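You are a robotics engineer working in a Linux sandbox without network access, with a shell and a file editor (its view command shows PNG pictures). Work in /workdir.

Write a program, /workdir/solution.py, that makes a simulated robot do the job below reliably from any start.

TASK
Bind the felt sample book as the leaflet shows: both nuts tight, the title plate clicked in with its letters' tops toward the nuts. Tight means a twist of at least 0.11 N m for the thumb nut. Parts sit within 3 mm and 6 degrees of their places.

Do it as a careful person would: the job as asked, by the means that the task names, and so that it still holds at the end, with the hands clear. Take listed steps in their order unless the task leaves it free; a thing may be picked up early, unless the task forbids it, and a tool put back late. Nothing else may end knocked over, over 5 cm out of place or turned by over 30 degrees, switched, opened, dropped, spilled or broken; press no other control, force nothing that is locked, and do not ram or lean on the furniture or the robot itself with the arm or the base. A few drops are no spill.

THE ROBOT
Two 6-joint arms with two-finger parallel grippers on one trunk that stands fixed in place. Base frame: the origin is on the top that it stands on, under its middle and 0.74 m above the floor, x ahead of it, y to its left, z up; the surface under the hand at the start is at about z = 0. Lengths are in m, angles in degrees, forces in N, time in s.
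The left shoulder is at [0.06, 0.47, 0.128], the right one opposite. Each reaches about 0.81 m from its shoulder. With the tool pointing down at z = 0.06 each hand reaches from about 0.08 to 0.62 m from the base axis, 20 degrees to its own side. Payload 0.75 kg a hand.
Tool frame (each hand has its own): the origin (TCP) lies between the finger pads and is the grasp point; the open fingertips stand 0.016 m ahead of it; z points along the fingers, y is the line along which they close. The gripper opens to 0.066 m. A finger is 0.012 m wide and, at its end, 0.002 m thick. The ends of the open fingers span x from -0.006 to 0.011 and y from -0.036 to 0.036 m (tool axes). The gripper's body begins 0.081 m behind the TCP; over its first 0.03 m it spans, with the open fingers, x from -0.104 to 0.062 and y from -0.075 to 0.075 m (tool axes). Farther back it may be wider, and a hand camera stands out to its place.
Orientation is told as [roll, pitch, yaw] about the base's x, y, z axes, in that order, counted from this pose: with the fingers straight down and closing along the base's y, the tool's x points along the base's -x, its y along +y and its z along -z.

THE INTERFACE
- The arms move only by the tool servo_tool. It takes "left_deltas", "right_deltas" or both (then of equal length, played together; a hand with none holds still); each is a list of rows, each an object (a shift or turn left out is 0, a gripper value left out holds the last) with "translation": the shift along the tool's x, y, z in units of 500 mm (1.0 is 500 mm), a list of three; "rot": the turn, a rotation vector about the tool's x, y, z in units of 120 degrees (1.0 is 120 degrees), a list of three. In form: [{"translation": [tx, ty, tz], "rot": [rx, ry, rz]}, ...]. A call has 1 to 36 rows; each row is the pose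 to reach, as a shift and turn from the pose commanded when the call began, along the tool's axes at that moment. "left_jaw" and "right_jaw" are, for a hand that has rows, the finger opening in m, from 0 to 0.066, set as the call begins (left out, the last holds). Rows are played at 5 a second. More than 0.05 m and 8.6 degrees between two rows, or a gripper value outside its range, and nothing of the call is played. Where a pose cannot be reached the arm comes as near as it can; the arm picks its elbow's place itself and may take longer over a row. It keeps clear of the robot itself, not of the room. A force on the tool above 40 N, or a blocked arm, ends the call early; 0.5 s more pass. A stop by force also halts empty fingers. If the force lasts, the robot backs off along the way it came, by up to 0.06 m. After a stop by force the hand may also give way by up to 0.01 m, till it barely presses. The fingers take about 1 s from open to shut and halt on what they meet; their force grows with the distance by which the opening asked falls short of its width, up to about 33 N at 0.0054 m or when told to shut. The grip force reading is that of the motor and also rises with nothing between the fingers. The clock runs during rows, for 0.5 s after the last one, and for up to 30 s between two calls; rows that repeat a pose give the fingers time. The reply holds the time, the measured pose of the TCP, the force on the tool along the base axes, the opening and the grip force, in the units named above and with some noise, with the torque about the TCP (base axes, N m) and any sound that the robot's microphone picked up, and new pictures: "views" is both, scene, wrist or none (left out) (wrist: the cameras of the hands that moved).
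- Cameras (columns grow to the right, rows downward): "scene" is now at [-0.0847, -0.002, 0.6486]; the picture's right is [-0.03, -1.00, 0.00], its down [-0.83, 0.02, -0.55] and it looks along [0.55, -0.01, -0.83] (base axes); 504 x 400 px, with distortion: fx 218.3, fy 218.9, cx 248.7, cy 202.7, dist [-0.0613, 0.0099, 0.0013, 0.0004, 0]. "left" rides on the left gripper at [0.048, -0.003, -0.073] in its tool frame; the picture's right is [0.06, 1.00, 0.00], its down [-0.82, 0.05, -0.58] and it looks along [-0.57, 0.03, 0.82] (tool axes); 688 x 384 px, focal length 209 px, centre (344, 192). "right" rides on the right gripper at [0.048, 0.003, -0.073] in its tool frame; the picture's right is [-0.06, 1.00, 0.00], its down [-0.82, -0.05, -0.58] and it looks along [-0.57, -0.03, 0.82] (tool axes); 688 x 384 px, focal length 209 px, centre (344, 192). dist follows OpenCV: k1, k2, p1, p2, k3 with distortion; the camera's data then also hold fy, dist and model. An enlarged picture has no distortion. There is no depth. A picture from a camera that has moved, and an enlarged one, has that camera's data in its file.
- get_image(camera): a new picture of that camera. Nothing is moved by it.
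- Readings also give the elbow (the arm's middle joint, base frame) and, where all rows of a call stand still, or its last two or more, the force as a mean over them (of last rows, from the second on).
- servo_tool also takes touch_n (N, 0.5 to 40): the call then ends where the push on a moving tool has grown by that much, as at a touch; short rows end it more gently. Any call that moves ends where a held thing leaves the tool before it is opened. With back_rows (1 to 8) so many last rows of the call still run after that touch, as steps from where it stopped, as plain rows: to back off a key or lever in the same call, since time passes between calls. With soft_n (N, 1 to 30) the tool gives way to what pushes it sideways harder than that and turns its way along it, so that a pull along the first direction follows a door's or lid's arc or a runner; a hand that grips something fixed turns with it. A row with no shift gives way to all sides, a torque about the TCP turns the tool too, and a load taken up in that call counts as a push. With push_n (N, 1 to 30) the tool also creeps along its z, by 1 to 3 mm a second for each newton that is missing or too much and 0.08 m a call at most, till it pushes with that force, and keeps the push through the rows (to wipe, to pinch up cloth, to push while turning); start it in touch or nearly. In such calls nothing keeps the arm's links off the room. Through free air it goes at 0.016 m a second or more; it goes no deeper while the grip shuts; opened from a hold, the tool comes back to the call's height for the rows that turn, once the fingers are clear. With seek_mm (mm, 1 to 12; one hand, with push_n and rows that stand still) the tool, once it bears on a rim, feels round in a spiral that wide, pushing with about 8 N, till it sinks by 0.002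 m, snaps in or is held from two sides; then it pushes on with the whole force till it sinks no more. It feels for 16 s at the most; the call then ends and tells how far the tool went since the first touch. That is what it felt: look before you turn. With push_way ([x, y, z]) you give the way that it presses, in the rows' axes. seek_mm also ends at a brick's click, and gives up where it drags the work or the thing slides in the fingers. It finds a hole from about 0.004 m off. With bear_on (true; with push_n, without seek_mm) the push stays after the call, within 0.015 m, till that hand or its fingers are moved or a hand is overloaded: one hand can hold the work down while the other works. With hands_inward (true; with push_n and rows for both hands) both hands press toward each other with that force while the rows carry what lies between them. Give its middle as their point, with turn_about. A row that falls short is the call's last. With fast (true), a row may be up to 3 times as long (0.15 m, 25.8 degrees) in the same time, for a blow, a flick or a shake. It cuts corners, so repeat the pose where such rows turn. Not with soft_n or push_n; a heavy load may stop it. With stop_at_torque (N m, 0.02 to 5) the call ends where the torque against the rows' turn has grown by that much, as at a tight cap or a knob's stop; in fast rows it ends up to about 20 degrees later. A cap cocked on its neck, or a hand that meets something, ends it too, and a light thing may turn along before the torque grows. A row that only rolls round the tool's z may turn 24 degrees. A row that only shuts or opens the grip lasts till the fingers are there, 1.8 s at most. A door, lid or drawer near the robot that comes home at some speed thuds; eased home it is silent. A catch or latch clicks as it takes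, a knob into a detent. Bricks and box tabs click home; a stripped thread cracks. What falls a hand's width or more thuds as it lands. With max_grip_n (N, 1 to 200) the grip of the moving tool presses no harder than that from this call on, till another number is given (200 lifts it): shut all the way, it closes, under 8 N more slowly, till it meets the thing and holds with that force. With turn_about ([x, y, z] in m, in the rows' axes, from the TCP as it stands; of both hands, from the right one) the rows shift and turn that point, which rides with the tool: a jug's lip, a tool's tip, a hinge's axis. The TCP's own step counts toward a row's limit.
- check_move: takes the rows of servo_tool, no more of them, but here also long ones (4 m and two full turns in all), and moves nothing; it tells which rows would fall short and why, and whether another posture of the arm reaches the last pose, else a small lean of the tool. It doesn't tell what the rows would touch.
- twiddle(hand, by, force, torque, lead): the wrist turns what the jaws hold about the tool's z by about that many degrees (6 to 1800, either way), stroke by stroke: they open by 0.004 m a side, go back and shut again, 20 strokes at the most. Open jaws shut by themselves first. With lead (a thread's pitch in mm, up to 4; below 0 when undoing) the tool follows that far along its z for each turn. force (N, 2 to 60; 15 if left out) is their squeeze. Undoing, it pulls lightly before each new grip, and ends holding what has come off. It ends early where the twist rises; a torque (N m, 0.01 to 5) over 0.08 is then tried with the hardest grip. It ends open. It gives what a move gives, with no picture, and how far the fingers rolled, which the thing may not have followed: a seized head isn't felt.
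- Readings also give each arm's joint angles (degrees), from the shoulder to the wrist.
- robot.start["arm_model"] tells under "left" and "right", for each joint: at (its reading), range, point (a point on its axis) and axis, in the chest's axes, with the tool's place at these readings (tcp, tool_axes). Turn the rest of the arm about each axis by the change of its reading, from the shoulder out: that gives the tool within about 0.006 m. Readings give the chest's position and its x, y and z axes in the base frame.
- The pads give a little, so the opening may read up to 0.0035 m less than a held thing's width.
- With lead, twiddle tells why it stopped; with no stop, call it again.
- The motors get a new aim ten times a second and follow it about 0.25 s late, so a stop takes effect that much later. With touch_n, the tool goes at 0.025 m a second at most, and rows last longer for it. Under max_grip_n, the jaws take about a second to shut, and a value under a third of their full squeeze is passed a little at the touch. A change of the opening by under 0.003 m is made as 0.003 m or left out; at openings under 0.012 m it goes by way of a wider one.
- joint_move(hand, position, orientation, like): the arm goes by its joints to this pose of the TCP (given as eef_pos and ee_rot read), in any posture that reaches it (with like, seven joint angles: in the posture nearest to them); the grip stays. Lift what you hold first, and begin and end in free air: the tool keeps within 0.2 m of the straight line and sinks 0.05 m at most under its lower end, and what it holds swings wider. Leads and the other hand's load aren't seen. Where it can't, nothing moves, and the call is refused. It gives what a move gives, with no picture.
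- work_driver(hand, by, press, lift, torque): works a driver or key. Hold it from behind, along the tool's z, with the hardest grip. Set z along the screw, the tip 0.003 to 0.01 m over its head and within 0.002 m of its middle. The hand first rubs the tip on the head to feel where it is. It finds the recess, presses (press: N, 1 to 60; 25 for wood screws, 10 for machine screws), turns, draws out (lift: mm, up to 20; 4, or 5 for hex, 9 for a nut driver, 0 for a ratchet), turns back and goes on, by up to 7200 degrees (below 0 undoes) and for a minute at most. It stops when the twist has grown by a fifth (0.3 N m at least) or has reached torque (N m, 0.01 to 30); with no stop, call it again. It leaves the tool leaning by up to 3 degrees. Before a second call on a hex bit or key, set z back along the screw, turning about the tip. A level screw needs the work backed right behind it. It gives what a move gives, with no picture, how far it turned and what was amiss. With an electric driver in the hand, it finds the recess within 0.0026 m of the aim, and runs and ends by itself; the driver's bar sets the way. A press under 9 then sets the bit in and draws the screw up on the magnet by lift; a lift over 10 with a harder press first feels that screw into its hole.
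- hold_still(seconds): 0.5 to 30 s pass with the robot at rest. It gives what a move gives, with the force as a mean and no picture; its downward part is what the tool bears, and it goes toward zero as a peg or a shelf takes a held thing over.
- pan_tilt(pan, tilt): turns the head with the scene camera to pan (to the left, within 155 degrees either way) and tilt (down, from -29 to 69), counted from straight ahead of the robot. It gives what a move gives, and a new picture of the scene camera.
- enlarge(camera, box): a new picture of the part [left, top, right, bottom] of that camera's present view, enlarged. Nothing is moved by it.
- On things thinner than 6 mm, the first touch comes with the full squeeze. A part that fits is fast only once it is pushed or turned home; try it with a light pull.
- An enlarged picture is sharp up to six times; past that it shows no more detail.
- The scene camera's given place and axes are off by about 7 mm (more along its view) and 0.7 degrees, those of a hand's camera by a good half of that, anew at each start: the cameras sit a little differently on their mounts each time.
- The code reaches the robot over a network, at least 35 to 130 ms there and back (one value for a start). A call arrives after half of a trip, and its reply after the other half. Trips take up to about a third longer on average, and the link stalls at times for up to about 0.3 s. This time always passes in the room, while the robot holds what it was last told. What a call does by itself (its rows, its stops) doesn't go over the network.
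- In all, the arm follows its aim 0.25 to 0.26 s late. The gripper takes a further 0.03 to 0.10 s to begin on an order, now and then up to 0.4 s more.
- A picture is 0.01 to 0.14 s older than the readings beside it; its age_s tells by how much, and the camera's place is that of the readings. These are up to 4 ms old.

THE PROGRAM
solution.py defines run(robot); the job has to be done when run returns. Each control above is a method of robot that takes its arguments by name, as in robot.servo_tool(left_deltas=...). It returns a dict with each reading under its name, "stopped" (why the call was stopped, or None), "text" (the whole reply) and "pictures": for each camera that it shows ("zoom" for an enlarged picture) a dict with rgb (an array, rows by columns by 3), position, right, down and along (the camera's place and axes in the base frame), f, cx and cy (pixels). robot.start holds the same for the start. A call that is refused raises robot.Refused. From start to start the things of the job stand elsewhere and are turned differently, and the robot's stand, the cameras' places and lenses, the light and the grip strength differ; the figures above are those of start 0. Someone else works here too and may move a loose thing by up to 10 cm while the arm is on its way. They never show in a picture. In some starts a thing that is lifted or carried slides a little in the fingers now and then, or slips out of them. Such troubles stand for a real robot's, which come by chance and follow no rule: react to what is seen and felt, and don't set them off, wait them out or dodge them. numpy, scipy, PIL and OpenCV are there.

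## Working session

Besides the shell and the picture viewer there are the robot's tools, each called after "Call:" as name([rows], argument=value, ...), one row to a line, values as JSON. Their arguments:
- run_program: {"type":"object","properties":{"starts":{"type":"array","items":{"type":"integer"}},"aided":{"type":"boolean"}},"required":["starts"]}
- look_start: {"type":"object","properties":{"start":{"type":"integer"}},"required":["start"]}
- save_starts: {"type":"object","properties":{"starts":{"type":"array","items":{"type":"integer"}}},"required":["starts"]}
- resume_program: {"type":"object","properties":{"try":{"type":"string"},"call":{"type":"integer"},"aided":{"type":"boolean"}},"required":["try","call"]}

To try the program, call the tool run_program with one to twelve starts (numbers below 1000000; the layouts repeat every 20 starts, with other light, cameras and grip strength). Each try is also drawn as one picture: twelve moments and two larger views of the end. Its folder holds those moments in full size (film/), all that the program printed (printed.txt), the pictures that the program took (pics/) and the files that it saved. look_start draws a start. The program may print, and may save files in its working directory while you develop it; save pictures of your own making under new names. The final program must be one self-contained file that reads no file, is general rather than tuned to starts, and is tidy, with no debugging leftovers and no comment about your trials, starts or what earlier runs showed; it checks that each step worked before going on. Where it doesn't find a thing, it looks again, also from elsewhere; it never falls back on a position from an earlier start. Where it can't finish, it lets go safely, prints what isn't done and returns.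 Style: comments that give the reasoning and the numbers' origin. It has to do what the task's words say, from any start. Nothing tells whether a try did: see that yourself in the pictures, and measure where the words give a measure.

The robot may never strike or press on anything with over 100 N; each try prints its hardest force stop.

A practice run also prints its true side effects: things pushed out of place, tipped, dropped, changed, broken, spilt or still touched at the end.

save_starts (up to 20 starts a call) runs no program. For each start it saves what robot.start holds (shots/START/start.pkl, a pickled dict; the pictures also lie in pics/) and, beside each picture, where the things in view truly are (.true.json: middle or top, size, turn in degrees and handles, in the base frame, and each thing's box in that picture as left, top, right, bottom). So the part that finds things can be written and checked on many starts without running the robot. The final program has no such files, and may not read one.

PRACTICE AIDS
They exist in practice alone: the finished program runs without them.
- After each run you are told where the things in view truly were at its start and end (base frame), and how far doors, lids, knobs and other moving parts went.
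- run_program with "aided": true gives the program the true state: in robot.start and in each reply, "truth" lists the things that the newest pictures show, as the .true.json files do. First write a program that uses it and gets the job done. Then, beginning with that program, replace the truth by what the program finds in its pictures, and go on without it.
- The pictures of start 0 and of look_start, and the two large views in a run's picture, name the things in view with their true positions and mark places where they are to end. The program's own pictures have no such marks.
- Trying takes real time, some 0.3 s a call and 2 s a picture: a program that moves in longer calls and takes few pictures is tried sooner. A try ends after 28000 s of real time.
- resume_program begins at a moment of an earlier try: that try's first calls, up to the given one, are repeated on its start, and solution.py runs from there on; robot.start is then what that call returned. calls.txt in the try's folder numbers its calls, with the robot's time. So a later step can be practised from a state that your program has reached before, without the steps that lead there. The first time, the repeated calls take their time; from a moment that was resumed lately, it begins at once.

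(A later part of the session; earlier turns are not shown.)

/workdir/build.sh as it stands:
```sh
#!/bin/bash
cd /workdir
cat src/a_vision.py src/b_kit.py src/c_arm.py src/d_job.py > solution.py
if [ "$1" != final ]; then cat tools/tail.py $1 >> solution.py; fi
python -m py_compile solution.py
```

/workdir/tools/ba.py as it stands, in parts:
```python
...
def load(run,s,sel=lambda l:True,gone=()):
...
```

```bash
cd /workdir && cat src/d_job.py
```

```text
# ---------------------------------------------------------------- the job

WIDE_OPEN = 0.066
CRUISE = 0.075  # the posts' tips stand 0.054 m high
PAD = np.array([2.5, 0, 0]) * MM  # the middle of a finger's end lies a little off the wrist's axis
IN_GRIP = spread_of([2.5, 0.7, 1.2], [1.5, 3.5, 1])  # tool axes: flat pads leave sliding and pivoting
IN_NEST = spread_of([0.7, 0.7, 0.1], [0.1, 0.1, 0.6])  # the back cover has 1 mm of play
TIPS_BOX = [258, 108, 430, 204]  # the part of a hand camera's picture that holds the finger ends


def find_board(view):
    """Slide and turn the pattern of the coloured parts over the table until the hues agree."""
    pixel = 4 * MM
    table = from_above(np.array([0.35, 0, 0.024]), pixel, 400)
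    pixels = view.project(table.on_level(all_pixels(table), 0.024))
    hues = sample(view.tones(1), pixels)[..., 1:]
    hues = (hues - np.median(hues[view.holds(pixels)], axis=0)) * view.holds(pixels)[..., None]
    model = from_above(np.array([0, 0, 0.024]), pixel, 220)
    pattern = np.nan_to_num(tones(render(model, Kit(np.eye(4)).things(), all_pixels(model))[0]))[..., 1:]
    pattern = (pattern - pattern.mean((0, 1))).astype(np.float32)
    found = []
    for yaw in np.arange(-90, 90, 1.5):
        turned = cv2.warpAffine(pattern, cv2.getRotationMatrix2D(tuple(model.centre), yaw, 1), tuple(model.size))
        _, score, _, corner = cv2.minMaxLoc(cv2.matchTemplate(hues.astype(np.float32), turned, cv2.TM_CCORR))
        found.append((score / np.sum(pattern ** 2), yaw, corner))
    score, yaw, corner = max(found)
    return level_pose(table.on_level(corner + model.centre, 0.024) * [1, 1, 0], yaw * DEG), score


def pointing(across, lean):
    """Tool axes for fingers that close along `across`, leaning so that the camera's side goes down."""
    return np.column_stack([np.cross(across, -UP), across, -UP]) @ turn([0, -lean, 0])


def raised(T, height):
    return pose(T[:3, :3], T[:3, 3] + height * UP)


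class Binder:
    def __init__(self, robot):
        self.robot = robot
        self.arms = [Arm(robot, "left"), Arm(robot, "right")]
        self.kit = self.working = None

    def park(self, arm, **options):
        """Over the bare table beside the trunk, out of the other arm's way and the head's view."""
        rest = pose(pointing(np.array([arm.sign, 0.0, 0]), 0), (0.14, arm.sign * 0.28, 0.15))
        now = arm.tool()
        arm.move(raised(now, max(0, CRUISE - now[2, 3])), rest, pace=35 * MM, **options)
        self.working = None

    def find_fingers(self, arm):
        """The camera sits differently at each start: find where the finger ends are in its view."""
        view = View(self.robot.enlarge(camera=arm.side, box=TIPS_BOX)["pictures"]["zoom"], arm.eye)
        fingers = Thing("fingers", finger_solids(arm.opening), np.eye(4), spread_of(3, 0.25))
        behind = Thing("table", [box((-300, 300), (-300, 300), (100, 110), TABLE, edges=False)], np.eye(4))
        edges, _ = fit(view, [fingers, behind], [fingers], [(5, 14), (2, 4), (1, 3)])
        arm.eye = inverse(fingers.T) @ arm.eye
        return edges.met.mean()

    def surroundings(self, arm):
        return self.kit.things() + [Thing("fingers", finger_solids(arm.opening), arm.tool(), rides=True)]

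    def look(self, arm, around=None):
        """Take a picture with a hand's camera and correct the arm and the things by it.

        The view's `found` lists the things whose edges are where they are now believed to be.
        """
        picture = arm.picture(around)
        slopes, before = arm.camera_doubt()
        view, things, held = View(picture, arm.camera()), self.surroundings(arm), arm.held
        if held:
            held.T, held.spread = arm.tool() @ arm.grip, turned_spread(IN_GRIP, arm.tool()[:3, :3])
        free = [t for t in things if t.spread is not None and view.holds(view.project(t.corners())).any()]
        marks = [self.kit.board] + [t for t in free if t is not held]
        # The landmarks lie about 0.15 m from the camera.
        blur = view.f * np.sqrt(np.linalg.eigvalsh(before[:3, :3] / 0.15 ** 2 + before[3:, 3:])[-1])
        if coarse_levels(blur):
            fit(view, things, [], coarse_levels(blur), before, marks)
        for thing in free:
            if coarse_levels(view.blur(thing)):
                fit(view, things, [thing], coarse_levels(view.blur(thing)))
        edges, after = fit(view, things, free, [(1, 4), (1, 2)], before, marks)
        arm.learn(slopes, before, view.T, after[:6, :6])
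        if held:
            arm.grip = inverse(arm.tool()) @ arm.camera() @ inverse(view.T) @ held.T
        self.note(arm, view, things, edges, blur)
        view.found = []
        for k, thing in enumerate(free, 1):
            met = edges.met[edges.index == things.index(thing)]
            if met.sum() >= max(12, 0.55 * len(met)):
                view.found.append(thing)
                thing.spread = at_least(after[6 * k:6 * k + 6, 6 * k:6 * k + 6], RESTING)
        return view

    def can_be(self, arm, tool, part=None, jaw=WIDE_OPEN):
        """Whether the arm reaches this pose, with the hand clear of everything but the part it is after."""
        if arm.solve(tool, arm.easy) is None:
            return False
        hand = Thing("hand", hand_solids(part.width if part else 0, jaw), tool)
        return all(clearance(hand, thing) > 0 for thing in self.kit.things() if thing is not part)

    def hover(self, spot, height, back=0.0, swing=0.0):
        """Bring the nearer hand's camera to face a spot from above, or slantwise from `back` before it."""
        arm = min(self.arms, key=lambda arm: np.linalg.norm(spot - arm.points[0]))
        across = turn(UP * swing) @ unit(np.cross(UP, spot - arm.points[0]))
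        for lean in range(0, 50, 10):
            rot = pointing(across, lean * DEG)
            tool = pose(rot, spot - height * rot[:, 2] - back * np.cross(across, UP))
            if self.can_be(arm, tool):
                self.travel(arm, tool, jaw=WIDE_OPEN)
                return arm
        return None

    def travel(self, arm, goal, **options):
        """Up, across above the posts, and down to the goal, with the other arm parked."""
        if self.working not in (None, arm):
            self.park(self.working)
        self.working, now = arm, arm.tool()
        arm.move(*[raised(T, CRUISE - T[2, 3]) for T in (now, goal) if T[2, 3] < CRUISE], goal, **options)

    def find(self, part, near):
        """Look for a part: where it was last known, then over the whole board, nearest first."""
        part.T = None
        spots = apply(self.kit.board.T, [(x * MM, y * MM, RAIL_TOP) for x in (-110, 0, 110) for y in range(-300, 301, 100)])
        near = np.r_[near[:2], RAIL_TOP]
        for spot in [near, *sorted(spots, key=lambda spot: np.linalg.norm(spot - near))]:
            arm = self.hover(spot, 0.12)
            if arm:
                for place, _, score in likely_places(self.look(arm), self.surroundings(arm), part, spot, self.kit.within):
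                    print("  candidate", place / MM, score)
                    if self.recognise(part, place):
                        return
        raise Setback(f"the {part.name} is nowhere to be seen")

    def recognise(self, part, place):
        """Look closely at a likely place, and from the side too, until one way of lying is left."""
        ways, around = [], place + 2 * (part.shape() - part.middle)
        for back, swing in ((0, 0), (0.13, 0), (0.13, 50), (0.13, -50)):
            arm = self.hover(place, 0.06, back, swing * DEG)
            if arm is None:
                continue
            view, others = self.look(arm, around), self.surroundings(arm)
            if not ways:
                for place, yaw, _ in likely_places(view, others, part, place, self.kit.within)[:1]:
                    ways = ways_to_lie(view, others, part, place, yaw)
            ways = weigh(view, others, part, ways)
            print("  ways", [(int(w), int(np.arccos(T[2, 2]) / DEG)) for w, T, _ in ways[:8]], ways and ways[0][1][:3, 3] / MM)
            if all(T[:3, 2] @ ways[0][1][:3, 2] > np.cos(15 * DEG) for _, T, _ in ways):
                break
        if ways and ways[0][0] > 12:
            _, part.T, part.spread = ways[0]
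        return part.T is not None

    def prepare(self):
        board, score = find_board(View(self.robot.start["pictures"]["scene"],
                                       camera_pose(self.robot.start["pictures"]["scene"])))
        print("board", board[:3, 3], turn_vector(board[:3, :3]) / DEG, score)
        self.kit = Kit(board)
        for arm in self.arms:
            self.park(arm, jaw=0.045)
            arm.resync()
            print("fingers", self.find_fingers(arm), arm.eye[:3, 3] / MM)
        for arm in self.arms:
            for y, z in ((200, 170), (110, 110)):
                arm.move(board @ pose(pointing(np.array([arm.sign, 0.0, 0]), 0), np.array([-30, arm.sign * y, z]) * MM))
                self.look(arm)
            self.park(arm)

    def grip_for(self, arm, part, lean, depth):
        """The tool's pose in the part's axes: finger ends `depth` below its underside."""
        rot = pointing(np.array([arm.sign, 0.0, 0]), lean)
        return pose(rot, part.middle - depth * UP - rot @ PAD)

    def pick(self, arm, part, grip):
        arm.move(raised(part.T @ grip, 0.05), raised(part.T @ grip, 0.015), jaw=min(WIDE_OPEN, part.width + 0.016))
        if part not in self.look(arm).found:
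            raise Setback(f"the {part.name} is not in its place")
        print("settled", arm.settle(part.T @ grip, np.eye(4), leeway_of([1.5, 2.5, 0.7], [1.5, 1, 1])),
              gap(part.T @ grip, arm.tool()) / leeway_of(1, 1))
        arm.hold(1, jaw=0)
        print("shut", arm.opening, arm.reply[f"{arm.side}_gripper_force"], inverse(part.T) @ arm.tool()[:, 3] / MM)
        arm.held, arm.grip, part.rides = part, inverse(arm.tool()) @ part.T, True

    def nut_grips(self, arm, T, leans):
        """Tool poses that close on a nut's head, square to its axis, with the least lean first."""
        middle, axis = apply(T, self.kit.nuts[0].middle), T[:3, 2]
        if abs(axis[2]) > np.cos(10 * DEG):
            handy = unit(np.cross(UP, middle - arm.points[0]))
            acrosses = [turn(UP * swing * DEG) @ handy for swing in sorted(range(-180, 180, 20), key=abs)]
        else:
            acrosses = [sign * unit(np.cross(UP, axis)) for sign in (1, -1)]
        for lean in leans:
            for across in acrosses:
                rot = pointing(across, lean * DEG)
                # An upright grip is for screwing: it keeps the nut on the wrist's axis.
                yield lean, pose(rot, middle + 3.5 * MM * rot[:, 2] - (rot @ PAD if lean else 0))

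    def thread(self, arm, page, seat):
        back = self.kit.back

        def over_tips(height, aside=0.0):
            return back.T @ pose(at=(aside, 0, POST_TOP + height))

        def height():
            return (inverse(back.T) @ arm.tool() @ arm.grip)[2, 3] - POST_TOP

        def show(what):
            print(what, gap(arm.tool() @ arm.grip, over_tips(0)) / leeway_of(1, 1), arm.reply[f"{arm.side}_force"])

        def look():
            back.spread = IN_NEST
            was = back.T
            page.T = arm.tool() @ arm.grip
            seen = self.look(arm, page.corners()).found
            print("   back moved", gap(back.T, was) / leeway_of(1, 1))
            back.spread = RESTING
            if page not in seen:
                raise Setback(f"the {page.name} is not in the fingers")

        centred, straight = leeway_of([0.45, 0.45, 1.2], [0.8, 1.5, 0.35]), leeway_of([0.4, 0.4, 2], [2, 3, 0.3])
        arm.move(raised(arm.tool(), 0.045), over_tips(0.015, -0.014) @ inverse(arm.grip))
        for _ in range(6):
            arm.move(over_tips(0.007, -0.014) @ inverse(arm.grip), pace=8 * MM)
            look()
            show("beside")
            arm.move(over_tips(0.004) @ inverse(arm.grip), pace=8 * MM)
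            arm.settle(over_tips(0.0025), arm.grip, centred, tries=25)
            show("aligned")
            arm.nudge(over_tips(-0.005), arm.grip, straight, touching=True)
            show("engaged")
            if height() < -0.002:
                look()
                show("seen")
                if height() < -0.002:
                    break
            arm.move(raised(arm.tool(), 0.008), touching=True)
        else:
            raise Setback("not on")
        release = seat - POST_TOP + (0.0 if page is self.kit.cover else 0.0025)
        for _ in range(6):
            arm.settle(over_tips(-0.006), arm.grip, leeway_of([0.6, 0.6, 2.5], [1.2, 2, 0.45]), tries=8, touching=True)
            show("centred")
            arm.nudge(over_tips(max(-0.015, release - 0.001)), arm.grip, straight, touching=True)
            show("ledge")
            if height() < -0.0113:
                break
            arm.nudge(over_tips(-0.006), arm.grip, straight, touching=True)
            look()
        else:
            raise Setback("hung")
        if height() > release + 0.001:
            arm.move(over_tips(release) @ inverse(arm.grip), pace=4 * MM, touching=True)
        show("down")
        arm.hold(2, jaw=page.width + 0.006)
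        arm.held, page.rides, page.spread = None, False, spread_of([0.7, 0.7, 1], [1, 1, 0.7])
        page.T = back.T @ pose(at=seat * UP)
        arm.move(raised(arm.tool(), 0.045), pace=12 * MM)
        back.spread = IN_NEST
        seen = self.look(arm, back.corners()).found
        print("lies", page in seen, gap(page.T, back.T @ pose(at=seat * UP)) / leeway_of(1, 1))
        page.spread = back.spread = RESTING


def run(robot):
    binder = Binder(robot)
    binder.prepare()
    height, last = binder.kit.back.rise, None
    for number, part in enumerate(binder.kit.pages):
        arm = binder.arms[int((inverse(binder.kit.board.T) @ part.T)[1, 3] < 0)]
        if last not in (None, arm):
            binder.park(last)
        print("==", part.name)
        binder.pick(arm, part, binder.grip_for(arm, part, 12 * DEG, (-0.7 if part is binder.kit.cover else 0.7) * MM))
        binder.thread(arm, part, height)
        for buried in binder.kit.pages[:max(0, number - 1)]:
            buried.spread = None
        height, last = height + part.rise, arm
        binder.checkpoint(part.name)
```

```bash
cd /workdir && cat tools/tail.py; cat /tmp/old.py; cat /tmp/x3.py; cat /tmp/x4.py; cat tools/lk.py; cat tools/mont.py; cat runs/020_start0/printed.txt | tail -40; tail -40 runs/020_start0/calls.txt
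```

```text
# ---- development only
import pickle as _pickle, time as _time, traceback as _tb
np.set_printoptions(suppress=True, precision=2, linewidth=200)
_LOG, _LOOKS = [], []
def _overlay(view, E, S=1.5, gain=1.6):
    im = cv2.resize(np.clip(view.rgb * gain, 0, 255).astype('u1'), None, fx=S, fy=S, interpolation=cv2.INTER_LINEAR)
    for a, n, o, m, p in zip(E.pixels, E.normal, E.offsets, E.miss, E.peak):
        a = a + n * (o - m)
        pt = lambda q: tuple(np.round(((q + 0.5) * S - 0.5) * 16).astype(int))
        c = (255, 0, 0) if p < 0.7 else (0, 255, 255) if abs(m) < 0.5 else (255, 0, 255)
        cv2.circle(im, pt(a), 14, c, -1, cv2.LINE_AA, 4)
        if p >= 0.7: cv2.line(im, pt(a), pt(a + n * m * 4), c, 1, cv2.LINE_AA, 4)
    return im
def _note(self, arm, view, things, edges, blur):
    n = len(_LOOKS)
    print(f"  look {n} call {len(_LOG)} {arm.side} blur {blur:.1f} met {edges.met.mean():.2f} of {len(edges.met)}",
          *[f"{t.name}:{edges.met[edges.index == i].sum()}/{(edges.index == i).sum()}" for i, t in enumerate(things) if t is arm.held or t is self.kit.back or t in self.kit.nuts])
    cv2.imwrite(f"look{n:03d}.jpg", _overlay(view, edges)[..., ::-1], [cv2.IMWRITE_JPEG_QUALITY, 88])
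    _LOOKS.append(dict(call=len(_LOG), side=arm.side, q=arm.q, T=view.T, f=view.f, errors=arm.errors, eye=arm.eye, tool=arm.tool(), opening=arm.opening,
                       things={t.name: t.T for t in things}, held=arm.held and arm.held.name))
Binder.note = _note
class _Logged:
    def __init__(s, robot): s._r = robot; s.start = robot.start; s.Refused = robot.Refused
    def __getattr__(s, name):
        def call(**k):
            r = getattr(s._r, name)(**k)
            _LOG.append((name, k, {a: b for a, b in r.items() if a != "pictures"}))
            if r.get("stopped"): print("  STOPPED", len(_LOG), name, r["stopped"])
            return r
        return call
def _checkpoint(self, name):
    state = dict(self.__dict__); robot = state.pop("robot")
    for a in self.arms: a.robot = None; a.reply = {k: v for k, v in a.reply.items() if k != "pictures"}
    class P(_pickle.Pickler):
        def persistent_id(s, o): return o.__name__ if isinstance(o, type) and o.__name__ in ("Arm", "Kit", "Part", "Thing", "Solid", "View") else None
    P(open(f"state{len(_LOG):04d}.pkl", "wb")).dump(state)
    for a in self.arms: a.robot = robot
    print("CHECKPOINT", len(_LOG), name)
Binder.checkpoint = _checkpoint
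def _restore(robot, path):
    class U(_pickle.Unpickler):
        def persistent_load(s, n): return globals()[n]
    b = Binder.__new__(Binder); b.__dict__.update(U(open(path, "rb")).load()); b.robot = robot
    for a in b.arms: a.robot = robot
    _LOG.extend([None] * int(path[-8:-4]))
    return b
_MOVES = []
_follow = Arm.follow
def _logged_follow(self, path, touching=False, **o):
    q0, trim = self.q, self.trim.copy()
    r = _follow(self, path, touching, **o)
    _MOVES.append((self.side, q0, np.array(path), self.q, trim, touching, self.chain(path[-1])[1][2], len(_LOG)))
    return r
Arm.follow = _logged_follow
_run = run
def run(robot):
    t = _time.time()
    try:
        _run(_Logged(robot))
    except Exception:
        print(_tb.format_exc()[-1500:])
    _pickle.dump(dict(log=_LOG, looks=_LOOKS, moves=_MOVES), open("log.pkl", "wb"))
    print("real", round(_time.time() - t), "cpu", round(_time.process_time()))
def _old(robot, path):
    b = _restore(robot, path)
    k = Kit(b.kit.board.T)
    for t in k.things():
        for o in [b.kit.back, *b.kit.pages, b.kit.plate]:
            if o.name == t.name: t.T, t.spread = o.T, o.spread
    for p in k.pages[:-1]: p.spread = None
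    b.kit = k
    for a in b.arms: a.easy = np.array([52,17,68,0,95,52]) * DEG * [a.sign*0+1,1,1,1,1,1]
    return b
def _old(robot, path):
    b = _restore(robot, path)
    k = Kit(b.kit.board.T)
    for t in k.things():
        for o in [b.kit.back, *b.kit.pages, b.kit.plate]:
            if o.name == t.name: t.T, t.spread = o.T, o.spread
    for p in k.pages[:-1]: p.spread = None
    b.kit = k
    for a in b.arms: a.easy = np.array([52,17,68,0,95,52]) * DEG * [a.sign*0+1,1,1,1,1,1]
    return b
def _run(robot):
    b = _old(robot, "/workdir/runs/016_start0/state0295.pkl")
    L, R = b.arms; b.working = R
    k = b.kit
    for n in k.nuts: b.find(n, apply(k.board.T, [0.06, 0, 0]))
    for attempt in range(3):
        opts = [(n, t) for n in k.nuts for _, t in b.nut_grips(L, n.T, [0]) if b.can_be(L, t, n, 0.03)]
        nut, tool = opts[0]; grip = inverse(nut.T) @ tool
        b.travel(L, raised(tool, 0.02), jaw=0.03)
        if nut in b.look(L).found: break
        b.find(nut, nut.T[:3, 3])
    print(L.settle(nut.T @ grip, np.eye(4), leeway_of([0.8, 0.8, 1], [0.7, 0.7, 5])), gap(nut.T @ grip, L.tool()) / leeway_of(1, 1))
    L.hold(1, jaw=0)
    print("shut", L.opening, inverse(nut.T) @ L.tool()[:, 3] / MM)
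    L.held, L.grip, nut.rides = nut, inverse(L.tool()) @ nut.T, True
    spin = turn(turn_vector(pointing(np.array([1.,0,0]),0) @ inverse(L.grip)[:3,:3].T) * UP)
    tip = lambda h, aside=0: pose(spin, apply(k.back.T, (aside, 0.04, POST_TOP + h)))
    b.travel(L, tip(0.012, 0.0) @ inverse(L.grip))
    k.back.spread = IN_NEST
    was = L.grip
    b.look(L); print("grip", gap(L.grip, was) / leeway_of(1, 1), L.grip[:3, 3] / MM)
    b.look(L, np.vstack([nut.corners(), tip(-0.012)[:3, 3]]))
    print("grip", gap(L.grip, was) / leeway_of(1, 1), L.grip[:3, 3] / MM)
    def show(what): print(what, gap(L.tool() @ L.grip, tip(0))[:5] / leeway_of(1, 1)[:5], L.reply["left_force"], L.reply["left_torque"], L.opening)
    L.move(tip(0.004) @ inverse(L.grip), pace=4*MM)
    L.settle(tip(0.002), L.grip, leeway_of([0.4, 0.4, 1.2], [0.7, 0.7, 30]), tries=25); show("aligned")
    L.nudge(tip(-0.005), L.grip, leeway_of([0.4, 0.4, 2], [2, 2, 30]), touching=True); show("down")
    b.look(L, np.vstack([nut.corners(), tip(-0.012)[:3, 3]])); show("seen")
    b.checkpoint("on tip")
    for i in range(3):
        r = robot.twiddle(hand="left", by=360, force=15, lead=1.0); L.read(r)
        print(r["text"].split("clock")[0], r["text"].split("head pan")[1], r["clock"], r["left_joint angles"], [a for a in r if not a.startswith(("left", "right", "chest"))]); show("twiddled")
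        L.picture(np.vstack([nut.corners(), tip(-0.012)[:3, 3]]))
def _run(robot):
    b = Binder(robot); b.prepare()
    for n in b.kit.nuts:
        b.find(n, apply(b.kit.board.T, [0.06, 0, 0]))
        print("nut at", inverse(b.kit.board.T) @ n.T[:, 3] / MM, n.T[:3, 2], np.sqrt(np.diag(n.spread)) / leeway_of(1, 1))
    b.checkpoint("found")
import sys,pickle,json,glob,os; sys.path[:0]=['.','tools']
import importlib.util
exec(''.join(open(f).read() for f in sorted(glob.glob('/workdir/src/*.py'))))
exec(open('/workdir/tools/tail.py').read().split('def _note')[0])
from PIL import Image
def picture(f):
    j=json.load(open(f[:-4]+'.json')); j['rgb']=np.array(Image.open(f).convert('RGB')); return j
def runlog(run): return pickle.load(open(f'/workdir/runs/{run}/log.pkl','rb'))
def show(ims,cols,scale=1,out='pics/m.png'):
    while len(ims)%cols: ims.append(np.zeros_like(ims[0]))
    a=np.vstack([np.hstack(ims[i:i+cols]) for i in range(0,len(ims),cols)])
    Image.fromarray(cv2.resize(a,None,fx=scale,fy=scale,interpolation=cv2.INTER_AREA)).save(out)
overlay=_overlay
def views_of(run):
    L=runlog(run); fs=sorted(f for f in glob.glob(f'/workdir/runs/{run}/pics/*.png') if 'scene' not in f)
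    fs=fs[len(fs)-len(L['looks']):]
    out=[]
    for f,l in zip(fs,L['looks']):
        v=View(picture(f),l['T']); assert abs(v.f-l['f'])<1e-6,(f,v.f,l['f'])
        kit=Kit(l['things']['board'])
        for t in kit.things(): t.T=l['things'].get(t.name,t.T)
        out.append((v,kit,Thing('fingers',finger_solids(l['opening']),l['things']['fingers']),l))
    return out
def shape(V,name,build,P,spread=None,levels=((2,4),(1,4),(1,4),(1,3))):
    keys=list(P); n=len(V); spread=spread_of(0.5,0.4) if spread is None else spread
    T0=[l['things'][name] for *_,l in V]
    for scale,reach in levels:
        rows=[];offs=[];ws=[];Es=[];so=build(P); ds=[build({**P,k:P[k]+0.01}) for k in keys]; ths=[]
        for vi,(v,kit,fg,l) in enumerate(V):
            things=kit.things()+[fg]; th=[t for t in things if t.name==name][0]; th.solids=so; ths.append(th); T=th.T
            E=Edges(v,things,[things.index(th)],scale,reach); off,peak=E.peaks(np.zeros(len(E.index)))
            J=E.slopes(T[:3,3]); Jp=np.zeros((len(off),len(keys)))
            for j,s2 in enumerate(ds):
                for i,tag in enumerate(E.tags):
                    m,a,b=map(int,tag[:3]); c=(s2[m].corners-so[m].corners)/0.01
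                    Jp[i,j]=J[i,:3]@T[:3,:3]@(c[a]*(1-tag[3])+c[b]*tag[3])
            A=np.zeros((len(off),6*n)); A[:,6*vi:6*vi+6]=J
            rows.append(np.hstack([A,Jp])); offs.append(off); ws.append(np.clip((peak-0.6)/0.2,0,1)); E.offsets,E.peak,E.miss=off,peak,off; Es.append(E)
        J,off,w0=np.vstack(rows),np.concatenate(offs),np.concatenate(ws); d=np.zeros(J.shape[1])
        pr=block_diag(*[np.linalg.inv(spread)]*n,np.eye(len(keys))*4)
        for it in range(8):
            w=w0/(1+((off-J@d)/scale/1.2)**2)/scale**2; H=J.T@(J*w[:,None])+pr
            d=np.linalg.solve(H,J.T@(w*off)+pr@np.r_[np.concatenate([gap(a,t.T) for a,t in zip(T0,ths)]),np.zeros(len(keys))])
        for i,t in enumerate(ths): t.T=nudged(t.T,d[6*i:6*i+6])
        P={k:P[k]+x for k,x in zip(keys,d[6*n:])}
    print(name,{k:round(float(x),2) for k,x in P.items()},np.sqrt(np.diag(np.linalg.inv(H)))[6*n:],'rms',np.median(np.abs(off)))
    return [overlay(v[0],E,S=1) for v,E in zip(V,Es)]
import sys
from PIL import Image, ImageDraw
# usage: mont.py out cols scale gain files...
out,cols,scale,gain=sys.argv[1],int(sys.argv[2]),float(sys.argv[3]),float(sys.argv[4])
fs=sys.argv[5:]
ims=[Image.open(f).convert('RGB') for f in fs]
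w=max(i.width for i in ims);h=max(i.height for i in ims)
w=int(w*scale);h=int(h*scale)
rows=(len(ims)+cols-1)//cols
W=Image.new('RGB',(w*cols,h*rows))
for k,i in enumerate(ims):
    i=i.resize((int(i.width*scale),int(i.height*scale)),Image.LANCZOS).point(lambda v:min(255,int(v*gain)))
    ImageDraw.Draw(i).text((3,3),fs[k].split('/')[-1],fill=(255,255,0))
    W.paste(i,((k%cols)*w,(k//cols)*h))
W.save(out)
  look 0 call 297 right blur 1.6 met 0.92 of 323 back cover:2/19
  candidate [394.73  10.68  20.  ] 6.792857
  look 1 call 300 left blur 4.6 met 0.93 of 14 back cover:0/0
  ways [(47, 0), (31, 0)] [436.31  47.15  13.11]
  look 2 call 303 right blur 0.7 met 0.92 of 339 back cover:0/17 thumb nut:11/11
  candidate [394.73  10.68  20.  ] 6.7494755
  look 3 call 306 left blur 3.6 met 0.82 of 78 back cover:0/0 thumb nut:54/64
  ways [(49, 0), (42, 0)] [393.85   9.42  13.1 ]
  look 4 call 308 left blur 1.3 met 0.97 of 273 back cover:11/11 thumb nut:25/26 thumb nut:22/25
True [ 0.11 -0.49 -0.25  0.11  0.6  -2.62]
shut 0.0157 [  -0.36    0.37    4.91 1000.  ]
  look 5 call 314 left blur 1.4 met 0.99 of 342 back cover:13/13 thumb nut:17/20 thumb nut:18/18
grip [-0.55 -0.2  -0.1   0.11  0.65 -0.03] [-1.02 -0.22  4.82]
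  look 6 call 315 left blur 1.3 met 0.82 of 260 back cover:0/0 thumb nut:36/66 thumb nut:51/67
grip [-0.54 -0.17 -0.08 -0.09  0.64 -0.09] [-1.01 -0.19  4.84]
aligned [ 0.19  0.31  1.66 -0.03  0.51] [-0.2, -0.9, -1.1] [-0.05, -0.02, 0.0] 0.0157
down [ 0.38  0.07 -2.86  0.25  0.58] [-2.5, 4.0, -2.2] [-0.05, 0.01, 0.01] 0.0157
  look 7 call 330 left blur 3.7 met 0.67 of 205 back cover:0/1 thumb nut:37/69 thumb nut:0/0
seen [-0.44  1.45 -3.2   1.17  0.55] [-2.5, 4.0, -2.2] [-0.05, 0.01, 0.01] 0.0157
Traceback (most recent call last):
  File "solution.py", line 1200, in run
    _run(_Logged(robot))
    ~~~~^^^^^^^^^^^^^^^^
  File "solution.py", line 1243, in _run
    b.checkpoint("on tip")
    ~~~~~~~~~~~~^^^^^^^^^^
  File "solution.py", line 1177, in _checkpoint
    P(open(f"state{len(_LOG):04d}.pkl", "wb")).dump(state)
    ~~~~~~~~~~~~~~~~~~~~~~~~~~~~~~~~~~~~~~~~~~~~~~~^^^^^^^
_pickle.PicklingError: Can't pickle <class '<run_path>.Nut'>: import of module '<run_path>' failed

real 49 cpu 16
291 388.7 s servo_tool
292 389.9 s servo_tool
293 391.0 s servo_tool
294 392.8 s servo_tool
295 392.8 s enlarge
296 395.2 s servo_tool
297 395.3 s get_image
298 399.1 s servo_tool
299 403.3 s servo_tool
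300 403.4 s enlarge
301 412.6 s servo_tool
302 416.5 s servo_tool
303 416.6 s get_image
304 420.4 s servo_tool
305 424.4 s servo_tool
306 424.5 s enlarge
307 432.4 s servo_tool
308 432.5 s get_image
309 433.9 s servo_tool
310 435.0 s servo_tool
311 436.2 s servo_tool
312 437.3 s servo_tool
313 440.7 s servo_tool
314 440.8 s get_image
315 441.1 s enlarge
316 443.0 s servo_tool
317 444.1 s servo_tool
318 445.3 s servo_tool
319 446.4 s servo_tool
320 447.6 s servo_tool
321 448.8 s servo_tool
322 449.9 s servo_tool
323 451.1 s servo_tool
324 452.2 s servo_tool
325 453.4 s servo_tool
326 454.5 s servo_tool
327 455.6 s servo_tool
328 456.8 s servo_tool
329 458.0 s servo_tool
330 458.1 s enlarge
```

View /workdir/start0/pics/000_scene.png

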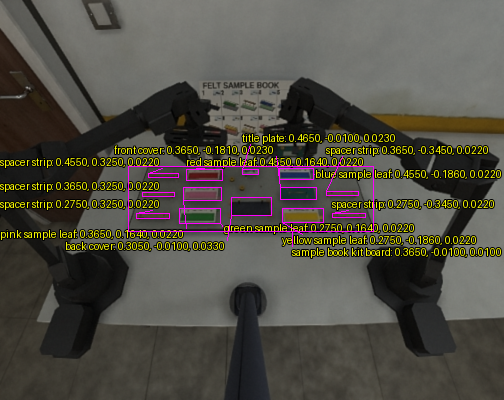

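```bash
cd /workdir && sed -i 's/("Arm", "Kit", "Part", "Thing", "Solid", "View")/("Arm", "Kit", "Part", "Nut", "Thing", "Solid", "View")/' tools/tail.py && ./build.sh /tmp/x3.py && python - <<'E'
import json,glob
for s in range(20):
    f=glob.glob(f'/workdir/shots/{s}/pics/*scene.true.json')[0]
    j=json.load(open(f))
    if s==0: print(json.dumps(j)[:1500])
E
```

```text
{"time_s": 0.0, "things": [{"name": "green sample leaf", "centre": [0.275, 0.164, 0.022], "size": [0.133, 0.052, 0.005], "yaw": -90.0, "tilt": 0, "foot_top_z": [0.02, 0.025], "box": [179, 208, 220, 223]}, {"name": "spacer strip", "centre": [0.275, 0.325, 0.022], "size": [0.114, 0.016, 0.003], "yaw": -90.0, "tilt": 0, "foot_top_z": [0.02, 0.023], "box": [136, 213, 169, 218]}, {"name": "blue sample leaf", "centre": [0.455, -0.186, 0.022], "size": [0.133, 0.052, 0.005], "yaw": -90.0, "tilt": 0, "foot_top_z": [0.02, 0.025], "box": [279, 168, 313, 179]}, {"name": "spacer strip", "centre": [0.365, 0.325, 0.022], "size": [0.114, 0.016, 0.003], "yaw": -90.0, "tilt": 0, "foot_top_z": [0.02, 0.023], "box": [142, 192, 174, 196]}, {"name": "red sample leaf", "centre": [0.455, 0.164, 0.022], "size": [0.133, 0.052, 0.005], "yaw": -90.0, "tilt": 0, "foot_top_z": [0.02, 0.025], "box": [186, 169, 222, 180]}, {"name": "spacer strip", "centre": [0.455, 0.325, 0.022], "size": [0.114, 0.016, 0.003], "yaw": -90.0, "tilt": 0, "foot_top_z": [0.02, 0.023], "box": [148, 173, 178, 177]}, {"name": "yellow sample leaf", "centre": [0.275, -0.186, 0.022], "size": [0.133, 0.052, 0.005], "yaw": -90.0, "tilt": 0, "foot_top_z": [0.02, 0.025], "box": [282, 208, 323, 222]}, {"name": "spacer strip", "centre": [0.275, -0.345, 0.022], "size": [0.114, 0.016, 0.003], "yaw": -90.0, "tilt": 0, "foot_top_z": [0.02, 0.023], "box": [332, 213, 365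, 217]}, {"name": "pink sample leaf", "centre": [0.365, 0.164, 0.022], "size"
```

Call:
resume_program(try="016_start0", call=295)

```text
start 0: the program ran to its end; ended at 637 s after 44 calls; force stops 0; side effects: none; picture: runs/021_start0/film.png
truly, at the start (base frame, m): green sample leaf middle [0.275, 0.164, 0.022], turned -90.0 degrees; spacer strip middle [0.275, 0.325, 0.022], turned -90.0 degrees; blue sample leaf middle [0.455, -0.186, 0.022], turned -90.0 degrees; spacer strip middle [0.365, 0.325, 0.022], turned -90.0 degrees; red sample leaf middle [0.455, 0.164, 0.022], turned -90.0 degrees; spacer strip middle [0.455, 0.325, 0.022], turned -90.0 degrees; yellow sample leaf middle [0.275, -0.186, 0.022], turned -90.0 degrees; spacer strip middle [0.275, -0.345, 0.022], turned -90.0 degrees; pink sample leaf middle [0.365, 0.164, 0.022], turned -90.0 degrees; spacer strip middle [0.365, -0.345, 0.022], turned -90.0 degrees; front cover middle [0.365, -0.181, 0.023], turned -90.0 degrees; thumb nut middle [0.43, 0.059, 0.019], turned 75.0 degrees; thumb nut middle [0.388, 0.02, 0.019], turned -176.0 degrees; title plate middle [0.465, -0.01, 0.023], turned -90.0 degrees; back cover middle [0.305, -0.01, 0.033], turned -90.0 degrees; sample book kit board middle [0.365, -0.01, 0.01], turned -90.0 degrees
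truly, at the end (base frame, m): green sample leaf middle [0.306, -0.008, 0.021], turned -91.0 degrees; spacer strip middle [0.324, -0.007, 0.022], turned -91.0 degrees; blue sample leaf middle [0.306, -0.008, 0.026], turned -91.0 degrees; spacer strip middle [0.323, -0.007, 0.041], turned -90.0 degrees; red sample leaf middle [0.306, -0.008, 0.03], turned -91.0 degrees; spacer strip middle [0.324, -0.007, 0.031], turned -91.0 degrees; yellow sample leaf middle [0.306, -0.008, 0.035], turned -90.0 degrees; spacer strip middle [0.324, -0.007, 0.027], turned -91.0 degrees; pink sample leaf middle [0.306, -0.009, 0.04], turned -90.0 degrees; spacer strip middle [0.324, -0.007, 0.036], turned -90.0 degrees; front cover middle [0.306, -0.003, 0.045], turned -90.0 degrees; thumb nut middle [0.324, 0.033, 0.056], turned 179.0 degrees; thumb nut middle [0.388, 0.02, 0.019], turned -176.0 degrees; title plate middle [0.465, -0.01, 0.023], turned -90.0 degrees; back cover middle [0.306, -0.007, 0.035], turned -90.0 degrees; sample book kit board middle [0.365, -0.01, 0.01], turned -90.0 degrees
  look 0 call 297 right blur 1.6 met 0.92 of 320 back cover:1/18
  candidate [394.73  10.68  20.  ] 6.910788
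  look 1 call 300 left blur 4.6 met 0.92 of 13 back cover:0/0
  ways [(47, 0), (26, 0)] [436.29  47.2   13.1 ]
  look 2 call 303 right blur 0.7 met 0.92 of 334 back cover:1/18 thumb nut:10/11
  candidate [394.73  10.68  20.  ] 6.7810264
  look 3 call 306 left blur 3.5 met 0.74 of 78 back cover:0/0 thumb nut:53/64
  ways [(50, 0), (43, 163)] [393.88   9.05  13.08]
  look 4 call 308 left blur 4.6 met 0.97 of 342 back cover:15/15 thumb nut:38/39
  ways [(80, 0), (78, 164)] [393.43   9.83  13.08]
  look 5 call 310 left blur 4.8 met 0.98 of 529 back cover:10/11 thumb nut:34/35
  ways [(114, 0)] [393.12   9.37  13.08]
  look 6 call 312 left blur 1.5 met 0.95 of 244 back cover:7/7 thumb nut:25/27 thumb nut:21/25
True [ 0.55 -0.42  0.54  0.69  0.67  0.25]
shut 0.0164 [  -0.24   -0.02    4.26 1000.  ]
  look 7 call 317 left blur 1.4 met 0.99 of 361 back cover:14/15 thumb nut:17/20 thumb nut:19/19
grip [-0.37 -0.15 -0.18 -0.02  0.23 -0.01] [-0.43  0.04  4.08]
  look 8 call 318 left blur 1.3 met 0.83 of 287 back cover:2/2 thumb nut:45/78 thumb nut:49/66
grip [ 0.16 -0.3  -0.81  0.35  0.7   0.07] [ 0.1  -0.11  3.46]
aligned [-0.03  0.4   2.88  0.06  0.26] [-0.9, 2.6, -0.7] [0.09, 0.07, -0.02] 0.0164
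down [ 0.01 -0.11 -3.35  0.41  0.46] [-1.2, 3.0, -0.6] [0.04, -0.05, 0.02] 0.0158
  look 9 call 333 left blur 2.4 met 0.77 of 248 back cover:0/0 thumb nut:46/77 thumb nut:31/52
seen [ 0.43  1.73 -3.17  0.88 -0.11] [-1.2, 3.0, -0.6] [0.04, -0.05, 0.02] 0.0158
CHECKPOINT 333 on tip
 , tilt: [-1.5, 56.5]
fingers rolled: 360.0
strokes: 4 509.9 [57.7, 33.5, 0.0, 71.3, 3.8, 73.7, -27.2] ['stopped', 'text', 'clock', 'head pan, tilt', 'fingers rolled', 'strokes', 'pictures']
twiddled [-0.56 -1.28 -4.56  0.17 -0.42] [-1.3, 1.1, 0.3] [-0.11, -0.01, 0.04] 0.0661
 , tilt: [-1.5, 56.5]
fingers rolled: 202.0
strokes: 5 575.7 [58.6, 34.3, 0.0, 71.0, 2.8, 73.3, -146.8] ['stopped', 'text', 'clock', 'head pan, tilt', 'fingers rolled', 'strokes', 'pictures']
twiddled [ -2.95  -6.65 -10.01   1.51  -4.55] [2.6, -5.0, 2.7] [0.05, -0.03, -0.02] 0.0659
 , tilt: [-1.5, 56.5]
fingers rolled: 360.0
strokes: 6 637.0 [57.1, 34.1, 0.0, 71.4, 3.2, 74.5, -145.1] ['stopped', 'text', 'clock', 'head pan, tilt', 'fingers rolled', 'strokes', 'pictures']
twiddled [ 4.76  4.82 -9.91  1.09 -2.88] [1.4, -1.3, -0.4] [-0.06, 0.0, 0.03] 0.0461
real 316 cpu 15
```

View /workdir/runs/021_start0/film.png

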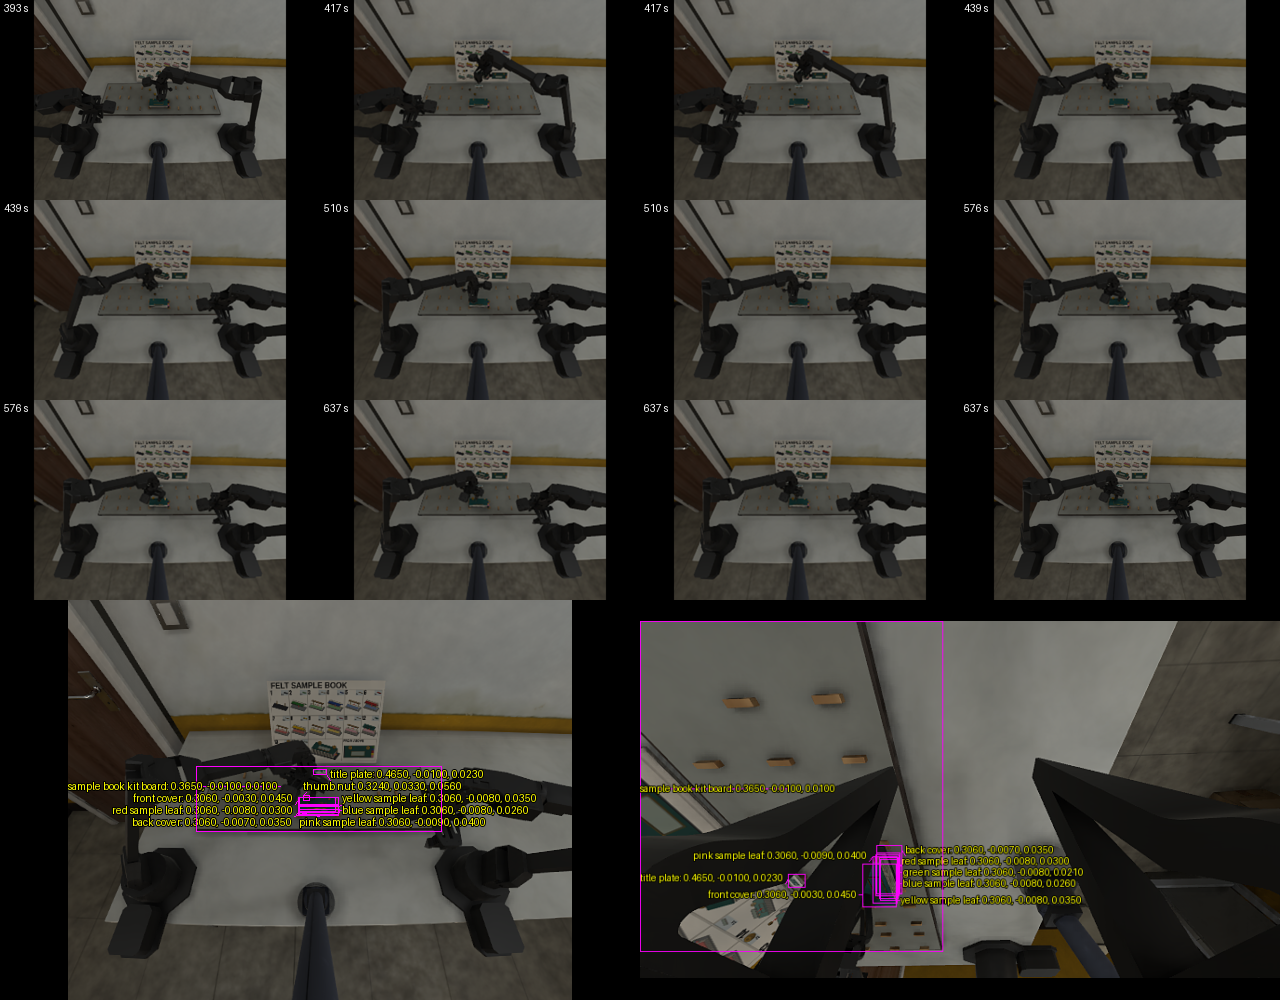

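```bash
cd /workdir && ls runs/021_start0/pics | tail; python tools/mont.py pics/m.png 2 1 1.6 $(ls runs/021_start0/pics/*.png | tail -4); python - <<'E'
import pickle
L=pickle.load(open('/workdir/runs/021_start0/log.pkl','rb'))
for e in L['log'][-7:]:
    if e[0]=='twiddle': print(e[2]['text']); print()
E
```

```text
361_zoom.json
361_zoom.png
376_zoom.json
376_zoom.png
379_zoom.json
379_zoom.png
382_zoom.json
382_zoom.png
385_zoom.json
385_zoom.png
clock: 509.9
left_eef_pos: [0.322, 0.0316, 0.0694]
left_ee_rot: [-2.6, -3.0, -83.8]
left_force: [-1.3, 1.1, 0.3]
left_mean force: [-0.64, 1.26, 1.21]
left_torque: [-0.11, -0.01, 0.04]
left_opening: 0.0661
left_gripper_force: 0.1
left_joint angles: [57.7, 33.5, 0.0, 71.3, 3.8, 73.7, -27.2]
left_elbow: [0.175, 0.2881, 0.345]
right_eef_pos: [0.1356, -0.2624, 0.1693]
right_ee_rot: [-0.7, -3.0, 91.1]
right_force: [0.2, 0.3, -0.1]
right_mean force: [0.17, -0.11, -0.03]
right_torque: [-0.02, 0.0, 0.02]
right_opening: 0.0659
right_gripper_force: 0.1
right_joint angles: [69.6, -27.3, 0.0, 127.5, 0.4, 76.8, -21.6]
right_elbow: [0.031, -0.549, 0.4221]
chest position: [0.0001, 0.0001, 0.128]
chest axes: [[1.0, 0.0, 0.0], [0.0, 1.0, 0.0], [0.0, 0.0, 1.0]]
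head pan, tilt: [-1.5, 56.5]
fingers rolled: 360.0
strokes: 4

clock: 575.7
left_eef_pos: [0.3186, 0.0275, 0.0637]
left_ee_rot: [3.0, -0.4, 155.3]
left_force: [2.6, -5.0, 2.7]
left_mean force: [2.28, -3.68, 2.14]
left_torque: [0.05, -0.03, -0.02]
left_opening: 0.0659
left_gripper_force: 0.0
left_joint angles: [58.6, 34.3, 0.0, 71.0, 2.8, 73.3, -146.8]
left_elbow: [0.1741, 0.2839, 0.3419]
right_eef_pos: [0.1356, -0.2623, 0.1693]
right_ee_rot: [-0.7, -3.0, 91.1]
right_force: [0.7, 0.1, 0.0]
right_mean force: [0.26, -0.07, -0.06]
right_torque: [0.02, 0.02, -0.02]
right_opening: 0.0659
right_gripper_force: 0.1
right_joint angles: [69.6, -27.3, 0.0, 127.5, 0.4, 76.8, -21.6]
right_elbow: [0.031, -0.549, 0.4221]
chest position: [0.0001, 0.0001, 0.128]
chest axes: [[1.0, 0.0, 0.0], [0.0, 1.0, 0.0], [0.0, 0.0, 1.0]]
head pan, tilt: [-1.5, 56.5]
fingers rolled: 202.0
strokes: 5

clock: 637.0
left_eef_pos: [0.3262, 0.0386, 0.064]
left_ee_rot: [2.6, -1.8, 158.7]
left_force: [1.4, -1.3, -0.4]
left_mean force: [0.79, -2.09, -0.59]
left_torque: [-0.06, 0.0, 0.03]
left_opening: 0.0461
left_gripper_force: 0.0
left_joint angles: [57.1, 34.1, 0.0, 71.4, 3.2, 74.5, -145.1]
left_elbow: [0.1779, 0.2879, 0.3429]
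right_eef_pos: [0.1356, -0.2623, 0.1693]
right_ee_rot: [-0.7, -3.0, 91.1]
right_force: [0.2, -0.4, -0.9]
right_mean force: [-0.24, -0.2, -0.04]
right_torque: [0.01, 0.0, 0.0]
right_opening: 0.0659
right_gripper_force: 0.1
right_joint angles: [69.6, -27.3, 0.0, 127.5, 0.4, 76.8, -21.5]
right_elbow: [0.031, -0.549, 0.4221]
chest position: [0.0001, 0.0001, 0.128]
chest axes: [[1.0, 0.0, 0.0], [0.0, 1.0, 0.0], [0.0, 0.0, 1.0]]
head pan, tilt: [-1.5, 56.5]
fingers rolled: 360.0
strokes: 6
```

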